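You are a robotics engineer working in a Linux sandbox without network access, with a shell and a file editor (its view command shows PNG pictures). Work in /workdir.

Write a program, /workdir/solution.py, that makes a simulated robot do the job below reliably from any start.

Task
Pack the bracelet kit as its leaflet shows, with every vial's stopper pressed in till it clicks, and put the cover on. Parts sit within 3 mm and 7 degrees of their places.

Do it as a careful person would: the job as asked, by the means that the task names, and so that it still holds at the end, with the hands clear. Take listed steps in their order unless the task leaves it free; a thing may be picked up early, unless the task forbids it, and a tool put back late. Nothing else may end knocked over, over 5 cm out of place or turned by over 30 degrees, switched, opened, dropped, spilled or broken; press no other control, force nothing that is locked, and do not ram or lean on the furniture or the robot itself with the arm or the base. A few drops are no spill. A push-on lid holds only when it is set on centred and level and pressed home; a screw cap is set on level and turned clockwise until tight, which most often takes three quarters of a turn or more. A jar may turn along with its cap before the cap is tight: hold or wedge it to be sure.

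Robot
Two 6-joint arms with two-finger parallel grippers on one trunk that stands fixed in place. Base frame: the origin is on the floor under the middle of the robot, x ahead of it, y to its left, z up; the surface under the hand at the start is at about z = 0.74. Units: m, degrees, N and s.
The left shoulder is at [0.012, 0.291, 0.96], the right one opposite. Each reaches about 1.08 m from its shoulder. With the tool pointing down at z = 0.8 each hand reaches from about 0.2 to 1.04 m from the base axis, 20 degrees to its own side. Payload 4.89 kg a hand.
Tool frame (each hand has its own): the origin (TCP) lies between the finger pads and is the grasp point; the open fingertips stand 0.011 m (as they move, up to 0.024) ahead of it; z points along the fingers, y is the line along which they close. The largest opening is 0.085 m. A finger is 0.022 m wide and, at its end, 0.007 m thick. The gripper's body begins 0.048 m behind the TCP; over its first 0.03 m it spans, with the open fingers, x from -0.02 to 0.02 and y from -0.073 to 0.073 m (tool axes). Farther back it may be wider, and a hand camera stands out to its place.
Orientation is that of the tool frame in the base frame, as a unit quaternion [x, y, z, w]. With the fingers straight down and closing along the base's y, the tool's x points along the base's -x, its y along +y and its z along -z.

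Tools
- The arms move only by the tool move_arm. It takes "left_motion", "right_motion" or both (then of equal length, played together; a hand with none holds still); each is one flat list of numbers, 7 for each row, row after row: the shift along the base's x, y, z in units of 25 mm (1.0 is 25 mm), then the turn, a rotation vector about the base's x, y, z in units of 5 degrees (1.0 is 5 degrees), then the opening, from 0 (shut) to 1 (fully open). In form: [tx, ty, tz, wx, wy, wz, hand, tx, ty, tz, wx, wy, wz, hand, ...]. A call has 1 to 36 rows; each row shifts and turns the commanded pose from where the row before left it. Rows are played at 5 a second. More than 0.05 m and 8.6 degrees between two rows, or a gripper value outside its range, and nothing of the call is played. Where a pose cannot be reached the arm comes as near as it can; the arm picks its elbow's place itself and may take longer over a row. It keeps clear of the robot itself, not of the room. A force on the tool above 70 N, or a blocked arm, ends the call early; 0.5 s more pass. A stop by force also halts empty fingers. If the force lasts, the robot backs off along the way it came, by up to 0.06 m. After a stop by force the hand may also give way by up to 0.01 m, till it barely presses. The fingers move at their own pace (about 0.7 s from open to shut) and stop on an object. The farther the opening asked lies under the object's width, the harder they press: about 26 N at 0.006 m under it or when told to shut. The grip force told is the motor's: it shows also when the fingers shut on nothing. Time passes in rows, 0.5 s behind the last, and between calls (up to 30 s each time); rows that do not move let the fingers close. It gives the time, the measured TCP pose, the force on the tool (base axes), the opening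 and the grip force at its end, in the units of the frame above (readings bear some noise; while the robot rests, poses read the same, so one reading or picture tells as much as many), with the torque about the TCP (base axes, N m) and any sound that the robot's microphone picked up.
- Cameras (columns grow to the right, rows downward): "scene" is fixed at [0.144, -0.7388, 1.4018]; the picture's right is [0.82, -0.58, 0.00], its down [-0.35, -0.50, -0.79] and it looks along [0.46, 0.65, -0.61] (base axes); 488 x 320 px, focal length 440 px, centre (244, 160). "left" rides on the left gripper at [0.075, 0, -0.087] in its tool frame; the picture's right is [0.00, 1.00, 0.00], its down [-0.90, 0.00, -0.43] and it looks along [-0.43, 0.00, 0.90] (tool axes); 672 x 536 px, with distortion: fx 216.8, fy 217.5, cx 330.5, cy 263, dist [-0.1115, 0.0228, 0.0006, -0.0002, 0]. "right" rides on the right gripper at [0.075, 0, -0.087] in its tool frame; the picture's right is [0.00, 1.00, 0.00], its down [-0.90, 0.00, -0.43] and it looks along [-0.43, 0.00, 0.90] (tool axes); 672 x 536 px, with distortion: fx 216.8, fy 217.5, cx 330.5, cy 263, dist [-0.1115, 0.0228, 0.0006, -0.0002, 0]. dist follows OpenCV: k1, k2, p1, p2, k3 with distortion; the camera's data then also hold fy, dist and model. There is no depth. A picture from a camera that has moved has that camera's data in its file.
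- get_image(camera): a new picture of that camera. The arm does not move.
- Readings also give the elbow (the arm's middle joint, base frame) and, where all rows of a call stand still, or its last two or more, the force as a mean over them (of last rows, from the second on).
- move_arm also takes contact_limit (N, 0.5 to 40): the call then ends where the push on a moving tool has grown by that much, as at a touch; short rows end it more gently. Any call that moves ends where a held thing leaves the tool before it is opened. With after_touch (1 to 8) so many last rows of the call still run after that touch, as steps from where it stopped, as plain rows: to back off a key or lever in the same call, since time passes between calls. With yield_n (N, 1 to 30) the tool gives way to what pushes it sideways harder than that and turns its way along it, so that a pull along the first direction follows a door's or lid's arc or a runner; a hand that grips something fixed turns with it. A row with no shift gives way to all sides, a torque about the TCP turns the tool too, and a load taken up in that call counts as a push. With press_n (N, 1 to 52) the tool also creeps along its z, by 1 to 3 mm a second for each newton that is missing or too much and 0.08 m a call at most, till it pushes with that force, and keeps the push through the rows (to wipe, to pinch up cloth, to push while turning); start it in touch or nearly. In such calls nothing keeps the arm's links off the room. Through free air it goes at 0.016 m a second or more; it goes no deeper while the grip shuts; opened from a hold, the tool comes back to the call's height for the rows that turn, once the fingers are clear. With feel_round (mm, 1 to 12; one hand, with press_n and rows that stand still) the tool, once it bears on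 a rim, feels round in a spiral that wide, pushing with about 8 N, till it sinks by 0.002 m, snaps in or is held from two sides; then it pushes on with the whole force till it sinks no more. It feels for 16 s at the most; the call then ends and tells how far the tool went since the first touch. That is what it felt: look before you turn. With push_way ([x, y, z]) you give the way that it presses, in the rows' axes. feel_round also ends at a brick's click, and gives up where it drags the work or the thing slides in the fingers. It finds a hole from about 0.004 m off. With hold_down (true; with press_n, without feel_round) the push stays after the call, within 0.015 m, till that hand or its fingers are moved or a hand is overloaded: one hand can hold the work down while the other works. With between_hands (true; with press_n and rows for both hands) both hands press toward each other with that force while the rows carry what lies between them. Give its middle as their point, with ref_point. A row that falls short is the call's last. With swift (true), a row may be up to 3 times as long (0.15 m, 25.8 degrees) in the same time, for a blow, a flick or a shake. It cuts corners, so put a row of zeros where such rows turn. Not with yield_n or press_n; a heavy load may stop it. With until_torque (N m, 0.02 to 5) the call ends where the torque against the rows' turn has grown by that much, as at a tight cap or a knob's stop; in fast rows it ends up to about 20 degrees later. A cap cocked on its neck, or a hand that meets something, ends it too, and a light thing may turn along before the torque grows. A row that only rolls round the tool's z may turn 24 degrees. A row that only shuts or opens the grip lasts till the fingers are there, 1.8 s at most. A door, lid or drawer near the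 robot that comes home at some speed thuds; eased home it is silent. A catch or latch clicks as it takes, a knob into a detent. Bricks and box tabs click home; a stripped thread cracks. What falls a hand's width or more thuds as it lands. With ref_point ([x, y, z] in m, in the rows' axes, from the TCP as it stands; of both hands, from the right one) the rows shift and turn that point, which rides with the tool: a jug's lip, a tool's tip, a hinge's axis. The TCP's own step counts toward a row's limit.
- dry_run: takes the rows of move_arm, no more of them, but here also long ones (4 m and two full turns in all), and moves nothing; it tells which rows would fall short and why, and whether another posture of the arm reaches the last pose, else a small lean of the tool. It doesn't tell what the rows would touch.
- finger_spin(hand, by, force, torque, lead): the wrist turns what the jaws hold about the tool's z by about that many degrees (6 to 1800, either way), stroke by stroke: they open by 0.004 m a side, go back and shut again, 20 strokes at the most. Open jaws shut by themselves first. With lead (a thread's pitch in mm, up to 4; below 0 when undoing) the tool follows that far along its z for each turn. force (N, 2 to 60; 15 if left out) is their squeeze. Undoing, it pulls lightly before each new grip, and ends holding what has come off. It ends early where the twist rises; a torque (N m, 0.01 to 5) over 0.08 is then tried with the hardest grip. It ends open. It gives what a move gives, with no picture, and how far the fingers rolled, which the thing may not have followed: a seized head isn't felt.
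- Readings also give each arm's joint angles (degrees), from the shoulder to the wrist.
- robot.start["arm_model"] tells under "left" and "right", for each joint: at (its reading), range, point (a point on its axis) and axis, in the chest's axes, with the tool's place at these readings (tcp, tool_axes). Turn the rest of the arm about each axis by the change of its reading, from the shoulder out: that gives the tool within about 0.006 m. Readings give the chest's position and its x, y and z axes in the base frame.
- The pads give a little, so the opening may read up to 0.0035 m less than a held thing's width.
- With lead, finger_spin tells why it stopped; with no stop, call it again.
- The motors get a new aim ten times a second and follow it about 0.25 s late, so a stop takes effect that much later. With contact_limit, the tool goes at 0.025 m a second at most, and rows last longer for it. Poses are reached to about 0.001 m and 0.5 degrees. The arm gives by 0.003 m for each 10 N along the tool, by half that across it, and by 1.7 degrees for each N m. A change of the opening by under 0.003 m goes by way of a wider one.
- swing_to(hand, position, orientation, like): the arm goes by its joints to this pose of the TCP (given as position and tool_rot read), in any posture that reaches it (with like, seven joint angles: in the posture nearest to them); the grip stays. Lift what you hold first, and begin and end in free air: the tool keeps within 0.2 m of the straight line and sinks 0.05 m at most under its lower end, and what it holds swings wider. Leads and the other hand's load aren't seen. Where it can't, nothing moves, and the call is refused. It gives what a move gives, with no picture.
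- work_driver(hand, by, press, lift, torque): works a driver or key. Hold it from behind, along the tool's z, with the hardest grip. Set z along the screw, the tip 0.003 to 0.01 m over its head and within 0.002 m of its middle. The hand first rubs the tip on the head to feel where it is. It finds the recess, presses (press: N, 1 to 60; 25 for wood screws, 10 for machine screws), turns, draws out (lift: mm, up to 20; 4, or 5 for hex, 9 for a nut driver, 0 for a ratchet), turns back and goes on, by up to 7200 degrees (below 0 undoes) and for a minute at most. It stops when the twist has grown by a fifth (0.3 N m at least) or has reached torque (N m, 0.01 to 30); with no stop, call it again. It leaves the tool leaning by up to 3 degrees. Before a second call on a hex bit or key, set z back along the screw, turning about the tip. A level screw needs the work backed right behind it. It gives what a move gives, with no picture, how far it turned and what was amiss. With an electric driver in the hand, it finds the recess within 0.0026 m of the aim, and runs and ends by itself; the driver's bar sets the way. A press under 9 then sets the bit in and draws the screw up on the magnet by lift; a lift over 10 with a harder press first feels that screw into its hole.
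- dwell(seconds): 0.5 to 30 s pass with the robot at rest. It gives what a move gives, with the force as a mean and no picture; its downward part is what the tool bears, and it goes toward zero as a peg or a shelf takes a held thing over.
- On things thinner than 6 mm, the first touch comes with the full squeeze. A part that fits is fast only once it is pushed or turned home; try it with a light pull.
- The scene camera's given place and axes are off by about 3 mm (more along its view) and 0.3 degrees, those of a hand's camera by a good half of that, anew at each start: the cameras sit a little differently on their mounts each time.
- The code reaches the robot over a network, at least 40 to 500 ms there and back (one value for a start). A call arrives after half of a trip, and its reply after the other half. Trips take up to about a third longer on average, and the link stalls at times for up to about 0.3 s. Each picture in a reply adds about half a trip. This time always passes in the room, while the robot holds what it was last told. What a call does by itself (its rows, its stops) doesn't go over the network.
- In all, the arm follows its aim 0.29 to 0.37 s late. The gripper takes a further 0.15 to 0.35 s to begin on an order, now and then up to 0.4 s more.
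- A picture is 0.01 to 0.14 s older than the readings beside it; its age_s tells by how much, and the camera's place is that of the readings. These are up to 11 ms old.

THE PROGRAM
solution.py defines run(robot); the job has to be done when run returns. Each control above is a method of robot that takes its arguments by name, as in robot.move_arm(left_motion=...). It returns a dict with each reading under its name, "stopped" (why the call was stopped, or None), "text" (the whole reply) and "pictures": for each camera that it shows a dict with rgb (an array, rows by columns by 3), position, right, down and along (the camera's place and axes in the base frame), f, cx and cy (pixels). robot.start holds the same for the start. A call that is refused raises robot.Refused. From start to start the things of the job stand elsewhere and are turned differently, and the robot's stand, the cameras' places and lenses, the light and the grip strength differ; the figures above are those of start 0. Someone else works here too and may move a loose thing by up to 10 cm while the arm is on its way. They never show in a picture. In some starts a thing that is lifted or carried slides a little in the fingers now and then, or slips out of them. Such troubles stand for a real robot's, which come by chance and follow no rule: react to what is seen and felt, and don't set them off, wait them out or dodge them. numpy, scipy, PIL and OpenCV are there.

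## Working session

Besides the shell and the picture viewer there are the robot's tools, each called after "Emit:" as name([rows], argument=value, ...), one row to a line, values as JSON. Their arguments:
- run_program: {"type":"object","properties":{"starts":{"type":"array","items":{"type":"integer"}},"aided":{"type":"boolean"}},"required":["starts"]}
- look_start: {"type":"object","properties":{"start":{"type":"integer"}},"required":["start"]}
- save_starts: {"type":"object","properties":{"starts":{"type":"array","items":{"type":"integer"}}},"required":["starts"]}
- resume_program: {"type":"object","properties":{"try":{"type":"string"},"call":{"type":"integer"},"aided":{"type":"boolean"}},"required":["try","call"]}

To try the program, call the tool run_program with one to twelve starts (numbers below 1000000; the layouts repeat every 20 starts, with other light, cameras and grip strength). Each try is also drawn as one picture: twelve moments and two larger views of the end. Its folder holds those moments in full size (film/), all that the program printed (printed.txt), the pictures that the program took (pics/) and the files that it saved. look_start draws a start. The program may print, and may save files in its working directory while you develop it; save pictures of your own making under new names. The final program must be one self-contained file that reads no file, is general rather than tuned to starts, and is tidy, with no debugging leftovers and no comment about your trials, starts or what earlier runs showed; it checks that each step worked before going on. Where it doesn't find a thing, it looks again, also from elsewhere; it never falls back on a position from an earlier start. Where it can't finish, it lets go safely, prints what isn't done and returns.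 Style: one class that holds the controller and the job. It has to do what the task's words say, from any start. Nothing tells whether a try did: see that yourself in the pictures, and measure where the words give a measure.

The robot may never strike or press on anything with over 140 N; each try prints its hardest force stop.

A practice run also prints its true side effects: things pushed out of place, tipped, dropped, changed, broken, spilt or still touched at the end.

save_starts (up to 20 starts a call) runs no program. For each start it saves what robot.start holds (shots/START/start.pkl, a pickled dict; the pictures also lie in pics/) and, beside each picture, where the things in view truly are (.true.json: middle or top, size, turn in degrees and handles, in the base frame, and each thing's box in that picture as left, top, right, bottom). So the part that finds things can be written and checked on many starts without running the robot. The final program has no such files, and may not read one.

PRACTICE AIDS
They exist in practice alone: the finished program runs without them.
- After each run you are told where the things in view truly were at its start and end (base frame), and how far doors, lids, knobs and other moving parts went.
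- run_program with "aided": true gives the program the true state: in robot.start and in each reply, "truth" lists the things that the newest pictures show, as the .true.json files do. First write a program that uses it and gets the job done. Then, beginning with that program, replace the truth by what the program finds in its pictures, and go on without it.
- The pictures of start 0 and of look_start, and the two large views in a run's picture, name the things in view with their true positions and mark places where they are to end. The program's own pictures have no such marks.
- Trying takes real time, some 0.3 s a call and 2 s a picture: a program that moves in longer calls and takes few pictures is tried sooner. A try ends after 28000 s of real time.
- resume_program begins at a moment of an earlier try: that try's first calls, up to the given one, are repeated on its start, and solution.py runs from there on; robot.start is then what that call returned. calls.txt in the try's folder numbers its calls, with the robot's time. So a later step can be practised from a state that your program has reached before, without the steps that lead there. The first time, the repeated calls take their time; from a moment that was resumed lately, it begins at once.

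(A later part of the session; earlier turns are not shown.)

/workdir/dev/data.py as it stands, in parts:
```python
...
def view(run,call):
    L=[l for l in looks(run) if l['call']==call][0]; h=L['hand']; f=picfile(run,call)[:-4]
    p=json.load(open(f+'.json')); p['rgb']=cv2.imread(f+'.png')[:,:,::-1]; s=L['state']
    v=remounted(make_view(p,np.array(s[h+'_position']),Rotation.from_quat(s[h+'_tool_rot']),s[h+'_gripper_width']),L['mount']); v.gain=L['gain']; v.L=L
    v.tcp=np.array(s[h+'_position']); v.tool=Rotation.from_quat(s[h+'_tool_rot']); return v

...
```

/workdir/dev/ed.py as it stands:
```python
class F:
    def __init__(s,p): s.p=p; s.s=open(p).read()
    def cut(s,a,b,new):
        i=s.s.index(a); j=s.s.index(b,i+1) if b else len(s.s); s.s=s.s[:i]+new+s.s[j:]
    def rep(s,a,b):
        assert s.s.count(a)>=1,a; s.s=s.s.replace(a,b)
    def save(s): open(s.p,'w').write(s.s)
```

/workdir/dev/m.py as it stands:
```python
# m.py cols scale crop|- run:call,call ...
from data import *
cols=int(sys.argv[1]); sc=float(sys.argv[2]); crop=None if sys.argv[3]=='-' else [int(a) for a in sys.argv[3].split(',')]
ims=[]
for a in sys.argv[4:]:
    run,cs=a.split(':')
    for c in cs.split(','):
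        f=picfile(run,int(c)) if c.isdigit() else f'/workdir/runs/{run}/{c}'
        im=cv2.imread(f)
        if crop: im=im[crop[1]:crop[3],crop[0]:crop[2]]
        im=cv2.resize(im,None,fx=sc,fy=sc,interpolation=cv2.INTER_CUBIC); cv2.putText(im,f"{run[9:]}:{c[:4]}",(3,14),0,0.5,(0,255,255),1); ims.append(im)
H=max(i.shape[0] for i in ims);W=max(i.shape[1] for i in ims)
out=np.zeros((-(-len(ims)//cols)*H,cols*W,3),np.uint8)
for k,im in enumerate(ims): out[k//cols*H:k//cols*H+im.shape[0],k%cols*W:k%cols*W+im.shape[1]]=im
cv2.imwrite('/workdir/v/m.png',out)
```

```bash
cd /workdir
tail -16 runs/012_start4/log.txt | cut -c1-230; for s in 2 3 5 6 7; do echo $s $(grep TRUE runs/012_start$s/log.txt | awk '{$1="";$3="";$4="";print}' | tr -d '\n' | tr -s ' ') feels $(grep -c "feel_round" runs/012_start$s/log.txt); done; python3 dev/m.py 3 0.6 - 012_start2:leaflet.png 012_start3:leaflet.png 012_start4:leaflet.png 012_start5:leaflet.png 012_start6:leaflet.png 012_start7:leaflet.png; python3 dev/m.py 3 1.6 210,240,460,420 012_start{2,3,4,5,6,7}:leaflet.png
```

```text
    #39 t97 left [672.4 -62.7 901.4] err [1.7 0.8 1.4] rot [-0.    0.    0.23] yaw -0 F [-0.1, -0.2, -1.0] M [0.03, -0.03, -0.01] w 0.0334  
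    pic #40 left pick
       fit_top (vial,[645.7 -63.5],0.7860,(4,2.5000,1.2000)) -> ([647.  -63.5],1.0000)
    #41 t100 left [647.3 -63.6 838.8] err [ 0.3 -0.1 -1. ] rot [-0.    0.    0.23] yaw -0 F [0.3, 0.0, -0.1] M [-0.02, 0.0, 0.01] w 0.0334  
    #42 t103 left [647.4 -63.6 794.1] err [ 0.4 -0.1  0.4] rot [-0.    0.    0.21] yaw 0 F [0.1, 0.1, 0.9] M [-0.02, -0.03, 0.02] w 0.0334 {'contact_limit': 5} 
    pic #43 left pick
       fit_top (vial,[647.  -63.5],0.7860) -> ([647.2 -63. ],1.0000)
    #44 t104 left [647.4 -63.6 794.3] err [ 0.4 -0.1  0.6] rot [-0.    0.    0.21] yaw 0 F [0.7, 0.7, 1.0] M [0.0, 0.01, -0.02] w 0.022  
  < pick {hand=left kind=vial below=0.0541 ahead=-0.0003}
  > place ({hand=left kind=vial below=0.0541 ahead=-0.0003},red) #44
    #45 t107 left [649.3 -28.1 901. ] err [ -10.7 -159.6    1. ] rot [0.11 0.   0.23] yaw -0 F [0.6, -0.9, 1.0] M [0.11, -0.03, 0.02] w 0.0001  ['heard: thud', 'stopped in row 11 (left hand): the held thing left the tool; the comm
      TILTED red bead vial [0.589, -0.096, 0.751] 90 151.0
    pic #46 left place
  < place False
    #47 t114 left [ 450.2  519.1 1049.2] err [ 0.2 -0.9 -0.8] rot [-0.    0.    0.23] yaw -0 F [-0.7, 0.0, 0.2] M [0.0, -0.02, 0.0] w 0.0001  
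    #48 t115 left [ 449.8  520.3 1050.2] err [-0.2  0.3  0.2] rot [ 0.    0.   -0.34] yaw -0 F [0.8, -0.3, 0.1] M [0.0, 0.02, 0.0] w 0.0001  
2 red [-0.3 0. 31.6] tilt 0 orange [-0.4 0.3 30.3] tilt 0 yellow [-0.6 0.4 30.9] tilt 1 green [-0.4 -0.1 30.9] tilt 0 teal [-1.1 0.6 30.3] tilt 0 blue [-0.5 0.4 30.8] tilt 0 purple [-0.8 -0.3 30.7] tilt 1 pink [-0.7 0.2 31.7] tilt 0 feels 0
3 red [-1.4 -0.1 31.5] tilt 0 orange [-0.1 0.1 30.2] tilt 0 yellow [-0.1 0.2 30.2] tilt 0 green [ 0.2 0.2 31.6] tilt 0 teal [-0.9 -0.1 30.6] tilt 0 blue [-0.3 0.2 31. ] tilt 0 purple [ 1.8 -0.2 31.1] tilt 0 pink [-0.8 0.3 31. ] tilt 0 feels 3
5 red [ 0.8 -0.5 30.5] tilt 0 orange [ 0. 0.3 31.3] tilt 0 yellow [-0.3 0.1 31.1] tilt 0 green [-1. -0.3 30.1] tilt 0 teal [-1.1 0.1 30.5] tilt 0 blue [ 0.3 -0.7 29.8] tilt 0 purple [-0.5 -0.2 30.7] tilt 0 pink [ 0.2 -0.3 30.3] tilt 0 feels 1
6 red [-1. 0.4 30.8] tilt 0 orange [-0.9 -0.5 31.7] tilt 0 yellow [-1.5 -0.2 30.3] tilt 0 green [-1.7 -0.5 30.8] tilt 1 teal [-0.8 0. 30.3] tilt 0 blue [-1.4 -0.3 30.1] tilt 0 purple [-0.8 -0.2 30.5] tilt 0 pink [-1.4 0.2 30.9] tilt 0 feels 1
7 red [ 0.1 0.3 31.6] tilt 0 orange [ 2.4 -0.1 30. ] tilt 0 yellow [-1.1 0.2 30.7] tilt 0 green [ 0.1 0.2 29.6] tilt 0 teal [-0.1 -0.2 31.1] tilt 0 blue [-0.9 -0.7 30.9] tilt 0 purple [-0.4 0. 30.1] tilt 0 pink [-1.4 -0.4 29.8] tilt 0 feels 2
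```

View /workdir/v/m.png

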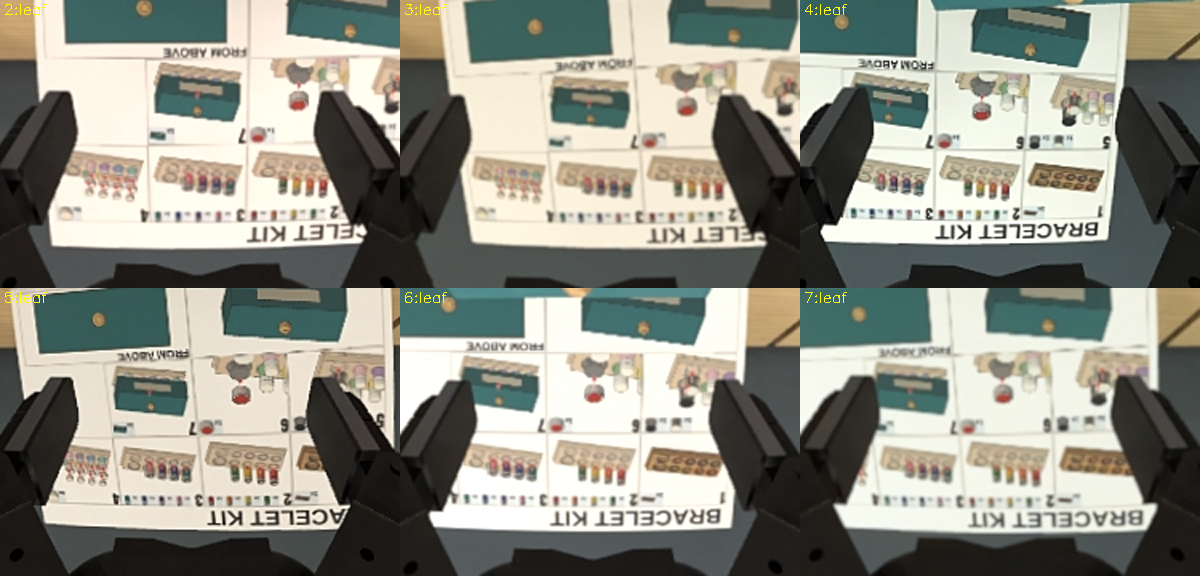

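```bash
cd /workdir && wc -l dev/*.py && cat dev/mk.sh && cat dev/vis.py
```

```text
   43 dev/ba.py
   31 dev/base.py
  494 dev/ctl.py
   24 dev/data.py
   38 dev/e1.py
   14 dev/e2.py
   14 dev/e3.py
   26 dev/e4.py
   35 dev/e5.py
   14 dev/e6.py
    7 dev/ed.py
   16 dev/geo.py
    6 dev/leaf.py
   57 dev/log.py
   15 dev/m.py
   15 dev/mont.py
   11 dev/t1.py
   19 dev/t10.py
   40 dev/t11.py
   23 dev/t12.py
   16 dev/t13.py
   21 dev/t2.py
   18 dev/t3.py
   11 dev/t4.py
    9 dev/t5.py
    5 dev/t6.py
   18 dev/t7.py
   12 dev/t8.py
   21 dev/t9.py
  501 dev/vis.py
   66 dev/xb.py
 1640 total
#!/bin/bash
cd /workdir; cat dev/vis.py dev/ctl.py dev/log.py "$@" > solution.py; python3 -m py_compile solution.py
from types import SimpleNamespace

import cv2
import numpy as np
from scipy.ndimage import gaussian_filter1d, maximum_filter
from scipy.optimize import least_squares, linear_sum_assignment
from scipy.spatial.transform import Rotation

MM = 0.001
UP = np.array([0.0, 0.0, 1.0])
FULL_OPENING = 0.085

# The tray, in its own frame: x runs toward the reel holes, y toward the leaflet's back row.
TRAY_HALF = np.array([111, 48]) * MM
BLOCK_HALF = np.array([106, 43]) * MM
TRAY_TOP = 20 * MM
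BACK_ROW = ("red", "orange", "yellow", "green")
FRONT_ROW = ("teal", "blue", "purple", "pink")
REELS = ("white", "black")
HOLES = {name: np.array([x, y]) * MM
         for row, y in ((BACK_ROW + ("black",), 21), (FRONT_ROW + ("white",), -21))
         for name, x in zip(row, (-85, -47, -9, 29, 72))}
RING_RADIUS = {name: (20.8 if name in REELS else 15.8) * MM for name in HOLES}
RING_COLOUR = dict(red=(200, 60, 50), orange=(240, 135, 55), yellow=(235, 200, 65),
                   green=(70, 130, 60), black=(50, 48, 45), teal=(70, 150, 140),
                   blue=(70, 100, 165), purple=(125, 85, 150), pink=(235, 155, 165),
                   white=(235, 235, 228))
WOOD_COLOUR = (195, 155, 110)
BEAD_HUE = dict(red=(0.68, 0.44), orange=(0.40, 0.70), yellow=(0.13, 0.80), green=(-0.30, 0.17),
                teal=(-0.42, -0.24), blue=(-0.18, -0.42), purple=(0.21, -0.29), pink=(0.31, 0.09))
BEAD_LEVEL = 36 * MM
VIAL_BORE = 8.8 * MM
COVER_HALF = np.array([109.8, 46.8]) * MM
COVER_TOP = 64 * MM
KNOB_RADIUS, KNOB_TOP = 11 * MM, 86 * MM
HOLE_FLOOR, PLATE_TOP = 5 * MM, 4 * MM
TABLE = 0.74
TRAVEL = 0.90
HANDS = ("left", "right")
PARK = {"left": (0.45, 0.52), "right": (0.45, -0.52)}
REACH = 0.88
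WORK_AREA = ((0.55, 0.0), (0.25, 0.35))
CAMERA_BEHIND = 0.075
CAMERA_BOX = np.array([(0.03, -0.045, -0.11), (0.11, 0.045, -0.06)])

# The round parts: radius, height, the radius of what marks their top, how much of them sinks
# into the part below, and how far down from the top the fingers take them.
KINDS = {kind: SimpleNamespace(**dict(zip(("radius", "height", "mark", "plug", "grip"), np.multiply(mm, MM))))
         for kind, mm in dict(vial=(11, 46, 11, 0, 16), stopper=(11, 17, 11, 7, 8), white=(16, 30, 16, 0, 11),
                              black=(16, 30, 16, 0, 11), tin=(15, 17, 12, 0, 11)).items()}

# The leaflet's steps before the cover: which kind of part goes to which hole.
STEPS = ([(kind, colour) for kind in ("vial", "stopper") for colour in BACK_ROW + FRONT_ROW]
         + [("white", "white"), ("black", "black"), ("tin", "black")])


def turn2(angle):
    c, s = np.cos(angle), np.sin(angle)
    return np.array([[c, -s], [s, c]])


def at_height(xy, z):
    xy = np.asarray(xy, float)
    return np.concatenate([xy, np.full(xy.shape[:-1] + (1,), z)], -1)


def to_base(pose, xy):
    """Points of a flat frame (x, y, angle) in the base frame."""
    return pose[:2] + np.asarray(xy) @ turn2(pose[2]).T


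def covers(pose, half, xy):
    return (np.abs((xy - pose[:2]) @ turn2(pose[2])) < half).all()


def spokes(n):
    a = np.linspace(0, 2 * np.pi, n, endpoint=False)
    return np.stack([np.cos(a), np.sin(a), 0 * a], -1)


def fingertips(opening):
    """How far the fingertips stand ahead of the TCP."""
    return 0.024 - 0.013 * (opening / FULL_OPENING) ** 3


def hand_boxes(opening):
    """Boxes (low and high corner, tool frame) that enclose the gripper at this opening."""
    g, tip = opening / 2, fingertips(opening)
    boxes = [((-0.038, -0.042, -0.075), (0.038, 0.042, -0.066)),
             ((-0.021, -0.04, -0.075), (0.021, 0.04, -0.048))]
    for side in (-1, 1):
        for x, across, (z0, z1) in (
                (0.011, (g, g + 0.0075), (tip - 0.038, tip)),
                (0.011, (g + 0.005, g + 0.013), (tip - 0.038, tip - 0.006)),
                (0.014, (g + 0.004, g + 0.028), (tip - 0.055, tip - 0.036)),
                (0.019, (g / 2 + 0.004, g / 2 + 0.042), (-0.06, tip - 0.05)),
                (0.019, (0.03, g / 4 + 0.064), (-0.08, -0.046))):
            y0, y1 = sorted(side * y for y in across)
            boxes.append(((-x, y0, z0), (x, y1, z1)))
    return np.array(boxes)


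def corners(low, high):
    """Points spread over a box."""
    return low + np.stack(np.meshgrid(*[np.linspace(0, 1, 4)] * 3), -1).reshape(-1, 3) * (high - low)


def cylinder(xy, radius, foot, top):
    return np.concatenate([at_height(xy, z) + radius * spokes(16) for z in (foot, top)])


def make_view(picture, tcp, tool, opening):
    """A picture with its lens, its reported place, and a mask of what the gripper leaves free."""
    u, _, vt = np.linalg.svd(np.array([picture["right"], picture["down"], picture["along"]]))
    view = SimpleNamespace(
        rgb=np.asarray(picture["rgb"], np.float32), gain=np.ones(3),
        reported=(np.array(picture["position"], float), u @ vt),
        focal=np.array([picture["f"], picture.get("fy", picture["f"])], float),
        centre=np.array([picture["cx"], picture["cy"]], float),
        dist=np.array(picture.get("dist", np.zeros(5)), float))
    view.origin, view.axes = view.reported
    view.free = np.pad(np.ones(np.subtract(view.rgb.shape[:2], 4), np.uint8), 2)
    return masked(view, [tcp + tool.apply(corners(*box)) for box in hand_boxes(opening)])


def masked(view, solids):
    """The view without what these convex solids, each given by points, hide."""
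    blocked = np.zeros_like(view.free)
    for points in solids:
        pixels = np.int32(np.clip(project(view, points), -3000, 3000).round())
        cv2.fillConvexPoly(blocked, cv2.convexHull(pixels), 1)
    return SimpleNamespace(**{**vars(view), "free": view.free & ~cv2.dilate(blocked, None)})


def remounted(view, mount):
    """The view with its camera shifted and turned by mount (in the camera's axes)."""
    origin, axes = view.reported
    return SimpleNamespace(**{**vars(view), "origin": origin + mount[:3] @ axes,
                              "axes": Rotation.from_rotvec(mount[3:]).as_matrix().T @ axes})


def project(view, points):
    c = (points - view.origin) @ view.axes.T
    x, y = (c[..., i] / np.maximum(c[..., 2], 1e-3) for i in (0, 1))
    k1, k2, p1, p2, k3 = view.dist
    r2 = x * x + y * y
    g = 1 + r2 * (k1 + r2 * (k2 + r2 * k3))
    bent = np.stack([x * g + 2 * p1 * x * y + p2 * (r2 + 2 * x * x),
                     y * g + p1 * (r2 + 2 * y * y) + 2 * p2 * x * y], -1)
    return np.clip(view.centre + view.focal * bent, -1e4, 1e4)


def rays(view, pixels):
    (fx, fy), (cx, cy) = view.focal, view.centre
    flat = cv2.undistortPointsIter(np.asarray(pixels, float).reshape(-1, 1, 2),
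                                   np.array([[fx, 0, cx], [0, fy, cy], [0, 0, 1]]),
                                   view.dist, None, None, (3, 30, 1e-8))
    return at_height(flat.reshape(-1, 2), 1.0)


def on_plane(view, directions, z):
    """Where rays (in the camera's axes) meet the level plane at z."""
    d = directions @ view.axes
    return view.origin + d * ((z - view.origin[2]) / d[:, 2])[:, None]


def sample(view, points):
    """Colours at a 2-D array of points, and whether each is in plain view."""
    uv = project(view, points).astype(np.float32)
    return (cv2.remap(view.rgb, uv, None, cv2.INTER_LINEAR, borderMode=cv2.BORDER_REPLICATE),
            cv2.remap(view.free, uv, None, cv2.INTER_NEAREST) > 0)


def level_grid(middle, half, step):
    x, y = (np.arange(-round(h / step), round(h / step) + 1) * step for h in half)
    return np.asarray(middle)[:2] + np.stack(np.meshgrid(x, y, indexing="ij"), -1)


def tone(rgb):
    """Log colour, in which a shadow only adds a constant."""
    return np.log(np.asarray(rgb, np.float32) + 12)


def hue(rgb):
    """Two colour coordinates that do not change with brightness."""
    return tone(rgb) @ np.array([[0.707, 0.408], [-0.707, 0.408], [0, -0.816]], np.float32)


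def any_change(rgb):
    """A feature that falls along each line wherever the colour changes."""
    slope = np.gradient(gaussian_filter1d(rgb, 2, axis=1), axis=1)
    return -np.cumsum(np.linalg.norm(slope, axis=-1), axis=1) / 200


def find_edges(view, points, normals, reach, feature):
    """Along each normal, the steepest fall of the feature: its ray, offset and strength."""
    step = 0.15 * MM
    s = np.arange(-round(reach / step) - 6, round(reach / step) + 7) * step
    line = points[:, None] + normals[:, None] * s[:, None]
    rgb, seen = sample(view, line)
    fall = -gaussian_filter1d(feature(rgb), 2.5, axis=1, order=1)[:, 6:-6] * MM / step
    best = fall.argmax(1)
    rows = np.arange(len(points))
    good = seen[:, 3:-3].all(1) & (best > 0) & (best < fall.shape[1] - 1)
    strength = np.where(good, fall[rows, best], 0)
    return rays(view, project(view, line[rows, best + 6])), s[best + 6], strength


def tray_pattern(angle, step):
    """The tray's top as seen from above, and its outline."""
    xy = level_grid((0, 0), (0.114, 0.114), step / 2) @ turn2(angle)
    rgb = np.full(xy.shape[:2] + (3,), WOOD_COLOUR, np.float32)
    for name, hole in HOLES.items():
        r = np.linalg.norm(xy - hole, axis=-1)
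        rgb[r < RING_RADIUS[name]] = RING_COLOUR[name]
        rgb[r < RING_RADIUS[name] - 3.5 * MM] = np.multiply(WOOD_COLOUR, 0.55)
    inside = (np.abs(xy) < BLOCK_HALF - 2 * MM).all(-1)
    return cv2.GaussianBlur(rgb, (0, 0), 2)[::2, ::2], inside[::2, ::2]


def spot_tray(view, table, middle, half):
    """The best match of the tray's pattern in a region: its pose and its score (up to 1)."""
    def features(rgb):
        return np.dstack([hue(rgb), 0.35 * tone(rgb).mean(-1)])

    step = 2.5 * MM
    grid = level_grid(middle, np.add(half, 0.114), step)
    rgb, seen = sample(view, at_height(grid, table + TRAY_TOP))
    image = features(rgb)
    image = (image - cv2.GaussianBlur(image, (0, 0), 4)) * seen[..., None]
    power = (image ** 2).sum(-1)
    best = (None, 0.0)
    for angle in np.radians(np.arange(-180, 180, 3)):
        rgb, inside = tray_pattern(angle, step)
        pattern = features(rgb)
        pattern = (pattern - cv2.GaussianBlur(pattern, (0, 0), 4)) * inside[..., None]
        match = cv2.matchTemplate(image, pattern / np.linalg.norm(pattern), cv2.TM_CCORR)
        energy = cv2.matchTemplate(power, np.float32(inside), cv2.TM_CCORR)
        score = match / np.sqrt(np.maximum(energy, 0) + 2)
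        i, j = np.unravel_index(score.argmax(), score.shape)
        if score[i, j] > best[1]:
            best = (np.array([*grid[i + len(inside) // 2, j + len(inside) // 2], angle]), score[i, j])
    return best


def ring_edges(view, pose, table, reach):
    """Rays to the outer edges of the coloured rings, with each ray's hole and ring radius."""
    out = spokes(40)
    found = []
    for name, hole in HOLES.items():
        contrast = np.subtract(RING_COLOUR[name], WOOD_COLOUR, dtype=float)
        weights = contrast / (contrast @ contrast)
        points = at_height(to_base(pose, hole), table + TRAY_TOP) + out * RING_RADIUS[name]
        directions, _, strength = find_edges(view, points, out, reach, lambda c: c @ weights)
        good = strength > 0.1
        found.append(np.c_[directions, np.tile([*hole, RING_RADIUS[name]], (len(out), 1))][good])
    return np.concatenate(found)


def ring_misfit(view, pose, table, edges):
    points = on_plane(view, edges[:, :3], table + TRAY_TOP)[:, :2]
    return (np.linalg.norm(points - to_base(pose, edges[:, 3:5]), axis=1) - edges[:, 5]) / MM


def robust_fit(misfit, start, scale=0.25):
    """Least squares that disregards stray edges; misfits are in millimetres."""
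    return least_squares(misfit, start, loss="cauchy", f_scale=scale, x_scale=MM, max_nfev=40)


def fit_tray(view, pose, table, reaches=(4, 2, 1)):
    """The tray's pose refined from a guess, and how many ring edges agree with it."""
    for reach in reaches:
        edges = ring_edges(view, pose, table, reach * MM)
        if len(edges) < 20:
            return pose, 0
        fit = robust_fit(lambda p: ring_misfit(view, p, table, edges), pose, reach / 4)
        pose = fit.x
    return pose, int((np.abs(fit.fun) < 0.4).sum())


def top_feature(kind, rgb):
    """A picture in which the top of a pale part, or the tin's red, stands out as brighter."""
    if kind == "tin":
        return tone(rgb[..., 0]) - tone(rgb[..., 1])
    return tone(rgb.min(-1))


def top_scores(kind, rgb, step):
    """How much each place of a picture rectified at a part's height looks like its top."""
    radius = KINDS[kind].mark
    offsets = level_grid((0, 0), (radius + 4 * MM,) * 2, step)
    r = np.linalg.norm(offsets, axis=-1) + 1e-9
    nx, ny = offsets[..., 0] / r, offsets[..., 1] / r

    def mean_over(image, area, weight=1.0):
        return cv2.filter2D(image, -1, np.float32(area / area.sum() * weight))

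    def band(at):
        return np.exp(-0.5 * ((r - at) / (0.8 * MM)) ** 2)

    # The black reel's glossy top may look darker or paler than what is round it.
    image = tone(rgb) if kind == "black" else top_feature(kind, rgb)[..., None]
    image = cv2.GaussianBlur(image, (0, 0), 0.7).reshape(image.shape)
    gx, gy = (g * np.float32(MM / step) for g in np.gradient(image, axis=(0, 1)))
    size = np.sqrt((gx * gx + gy * gy).mean(-1)) + 0.04
    rough = 0.8 * np.maximum(mean_over(1 - 0.04 / size, r < radius - 3.5 * MM) - 0.2, 0)
    if kind == "black":
        power = (size - 0.04) ** 2 + 0.02 ** 2
        return (mean_over((gx * gx - gy * gy).mean(-1) / power, band(radius), nx * nx - ny * ny)
                + mean_over((2 * gx * gy).mean(-1) / power, band(radius), 2 * nx * ny) - rough)

    def falling(at):
        return -(mean_over(gx[..., 0] / size, band(at), nx) + mean_over(gy[..., 0] / size, band(at), ny))

    if kind == "vial":
        ring = 1.3 * np.minimum(falling(radius + 0.5 * MM), 0.1 - falling(radius - 2.8 * MM))
        glare = 0.55 * falling(radius + 0.5 * MM) * (cv2.blur(rgb.min(-1), (5, 5)) > 170)
        return np.maximum(ring, glare)
    return falling(radius) - rough


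def find_parts(views, table, middle, half, kinds=tuple(KINDS), step=1.25 * MM):
    """Places where the top of a part shows at its height in the views that see it, best first."""
    grid = level_grid(middle, half, step)
    found = []
    for kind in kinds:
        z = table + KINDS[kind].height
        disc = np.linalg.norm(level_grid((0, 0), (KINDS[kind].mark + MM,) * 2, step), axis=-1)
        disc = np.uint8(disc <= KINDS[kind].mark + MM)
        total, weight = np.zeros((2,) + grid.shape[:2])
        for view in views:
            rgb, seen = sample(view, at_height(grid, z))
            whole = cv2.erode(np.uint8(seen), disc) > 0
            slant = np.linalg.norm(grid - view.origin[:2], axis=-1) / (view.origin[2] - z)
            w = whole / (1 + slant ** 2) ** 2
            total += w * top_scores(kind, rgb, step)
            weight += w
        score = total / (weight + 0.1)
        peaks = (score == maximum_filter(score, int(0.02 / step))) & (score > 0.25)
        found += [SimpleNamespace(kind=kind, colour=None, xy=grid[i, j], score=score[i, j])
                  for i, j in np.argwhere(peaks)]
    kept = []
    for part in sorted(found, key=lambda p: -p.score):
        if all(np.linalg.norm(part.xy - other.xy) > 0.018 for other in kept):
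            kept.append(part)
            if part.kind in REELS:
                part.kind = reel_colour(views, part.xy, table)
    return kept


def bead_hue(views, xy, foot):
    """The colour of a vial's beads, seen through its mouth in the views with the least glare."""
    disc = level_grid((0, 0), (7 * MM, 7 * MM), MM).reshape(-1, 2)
    beads = xy + disc[np.linalg.norm(disc, axis=1) < 7.2 * MM]
    level, top = foot + BEAD_LEVEL, foot + KINDS["vial"].height
    hues = []
    for view in views:
        mouth = beads + (view.origin[:2] - beads) * (top - level) / (view.origin[2] - level)
        rgb, seen = sample(view, at_height(beads, level)[None])
        seen = seen[0] & (np.linalg.norm(mouth - xy, axis=1) < 6.8 * MM)
        if seen.sum() > 15:
            hues.append(hue(np.median(rgb[0][seen], 0) / view.gain))
    hues.sort(key=lambda h: -np.linalg.norm(h))
    return np.median(hues[:(len(hues) + 1) // 2], 0) if hues else np.zeros(2)


def hue_misfit(seen, colour):
    """How unlike the beads of that colour a hue is; under 3 for a match."""
    ratio = (complex(*seen) + 1e-6) / complex(*BEAD_HUE[colour])
    return np.hypot(np.angle(ratio, deg=True) / 7, np.log(abs(ratio)) / 0.4)


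def reel_colour(views, xy, foot):
    """Black or white, by how bright the reel's top and wound side look."""
    brightness = []
    for view in views:
        toward = view.origin[:2] - xy
        points = [at_height(level_grid(xy, (8 * MM, 8 * MM), 2 * MM), foot + KINDS["white"].height)]
        if np.linalg.norm(toward) > 0.3 * (view.origin[2] - foot):
            side = xy + 15 * MM * toward / np.linalg.norm(toward)
            points.append(np.array([[at_height(side, foot + h * MM) for h in range(8, 24)]]))
        for rgb, seen in (sample(view, p) for p in points):
            if seen.all():
                brightness.append(tone(np.median(rgb / view.gain)))
    return "white" if brightness and np.mean(brightness) > tone(90) else "black"


def colour_gain(views, pose, table):
    """A camera's brightness and colour cast, from the wood along the tray's middle."""
    line = at_height(to_base(pose, np.linspace((-0.09, 0), (0.04, 0), 30)), table + TRAY_TOP)
    samples = [sample(view, line[None]) for view in views]
    return np.median(np.concatenate([rgb[seen] for rgb, seen in samples]), 0) / WOOD_COLOUR


def fit_top(view, kind, xy, z, reaches=(2.5, 1.2)):
    """The middle of a part's top, refined from a guess, and the share of its outline seen."""
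    out = spokes(48)
    feature = {"black": any_change, "tin": lambda rgb: (rgb[..., 0] - rgb[..., 1]) / 100}.get(
        kind, lambda rgb: rgb.min(-1) / 200)
    circles = [(KINDS[kind].mark, 1)] + [(VIAL_BORE, -1)] * (kind == "vial")
    xy = np.asarray(xy, float)
    for reach in reaches:
        edges = []
        for index, (radius, way) in enumerate(circles):
            directions, _, strength = find_edges(view, at_height(xy, z) + out * radius, way * out,
                                                 reach * MM, feature)
            edges += [(*point[:2], index, spoke) for spoke, point in enumerate(on_plane(view, directions, z))
                      if strength[spoke] > 0.012]
        if len(edges) < 8:
            return xy, 0.0
        edges, radii = np.array(edges), np.array(circles)[:, 0]

        def misfit(p):
            off = np.linalg.norm(edges[:, :2] - p[:2], axis=1) - p[2:][edges[:, 2].astype(int)]
            return np.r_[off, p[2:] - radii] / MM

        fit = robust_fit(misfit, np.r_[xy, radii], reach / 6)
        xy, agreeing = fit.x[:2], np.abs(fit.fun[:len(edges)]) < 0.35
    return xy, len(set(edges[agreeing, 3])) / len(out)


def fit_mount(views, pose, table):
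    """The camera's mounting error and the tray's pose that make several views agree."""
    mount = np.zeros(6)
    poses = [fit_tray(view, pose, table, reaches=(5, 2.5))[0] for view in views]
    for reach in (1.5, 1):
        edges = [ring_edges(remounted(v, mount), p, table, reach * MM) for v, p in zip(views, poses)]

        def misfit(x):
            return np.concatenate([ring_misfit(remounted(v, x[3:]), x[:3], table, e)
                                   for v, e in zip(views, edges)] + [x[3:6] / 0.003, x[6:] / 0.005])

        fit = robust_fit(misfit, robust_fit(misfit, np.r_[pose, mount], 1.0).x, 0.4)
        pose, mount, poses = fit.x[:3], fit.x[3:], [fit.x[:3]] * len(views)
    return pose, mount, np.median(np.abs(fit.fun))


def tealness(rgb):
    """About 1 on the cover, in light or shade, and about 0 elsewhere."""
    red, green, blue = np.moveaxis(rgb, -1, 0)
    return (np.minimum(green, 1.15 * blue) - red) / (green + red + 20) / 0.35


def spot_cover(view, table, middle, half):
    """The best match of the cover's top in a region: its pose and its score (up to 1)."""
    step = 3 * MM
    grid = level_grid(middle, np.add(half, 0.135), step)
    rgb, seen = sample(view, at_height(grid, table + COVER_TOP))
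    image = np.float32((np.clip(tealness(rgb) * 2.5 - 0.5, 0, 1) * 2 - 1) * seen)
    best = (None, 0.0)
    for angle in np.radians(np.arange(0, 180, 4)):
        xy = level_grid((0, 0), (0.135, 0.135), step) @ turn2(angle)
        inside = (np.abs(xy) < COVER_HALF).all(-1)
        around = (np.abs(xy) < COVER_HALF + 0.015).all(-1) & ~inside
        pattern = np.float32(0.7 * inside / inside.sum() - 0.3 * around / around.sum())
        score = cv2.matchTemplate(image, pattern, cv2.TM_CCORR)
        i, j = np.unravel_index(score.argmax(), score.shape)
        if score[i, j] > best[1]:
            best = (np.array([*grid[i + len(xy) // 2, j + len(xy) // 2], angle]), score[i, j])
    return best


def square_cover(view, pose, top):
    """A rough pose of the cover, shifted and turned to where opposite edges of its top both show."""
    step, reach = 0.5 * MM, 24
    xy = level_grid((0, 0), COVER_HALF + reach * step, step)
    best = (-1.0, pose)
    for angle in pose[2] + np.radians(np.arange(-4, 4.1, 0.5)):
        rgb, seen = sample(view, at_height(to_base(np.r_[pose[:2], angle], xy), top))
        image = cv2.GaussianBlur(tone(rgb), (0, 0), 1)
        total, shift = 0.0, np.zeros(2)
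        for axis in (0, 1):
            slope = np.minimum(np.linalg.norm(np.gradient(image, axis=axis), axis=-1), 0.04) * seen
            profile = np.moveaxis(slope, axis, 0)[:, reach:-reach].mean(1)
            both = gaussian_filter1d(profile[:2 * reach + 1] + profile[-2 * reach - 1:], 1)
            total, shift[axis] = total + both.max(), (both.argmax() - reach) * step
        if total > best[0]:
            best = (total, np.r_[to_base(np.r_[pose[:2], angle], shift), angle])
    return best[1]


def fit_cover(view, pose, top):
    """The cover's pose refined on the edges of its top, and the share of each that agrees."""
    pose = square_cover(view, pose, top)
    for reach in (2.5, 1.3):
        sides = []
        for axis, sign in ((0, 1), (0, -1), (1, 1), (1, -1)):
            xy = np.zeros((40, 2))
            xy[:, axis] = sign * COVER_HALF[axis]
            xy[:, 1 - axis] = np.linspace(-0.95, 0.95, 40) * COVER_HALF[1 - axis]
            out = np.tile(at_height(sign * turn2(pose[2])[:, axis], 0), (40, 1))
            directions, _, strength = find_edges(view, at_height(to_base(pose, xy), top), out,
                                                 reach * MM, any_change)
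            sides.append((axis, sign, on_plane(view, directions, top)[strength > 0.012, :2]))

        def misfits(p):
            return [(sign * ((points - p[:2]) @ turn2(p[2]))[:, axis] - COVER_HALF[axis]) / MM
                    for axis, sign, points in sides]

        pose = robust_fit(lambda p: np.concatenate(misfits(p) + [(p - pose) * 10]), pose, reach / 4).x
    return pose, np.array([(np.abs(m) < 0.8).sum() / 40 for m in misfits(pose)])
```

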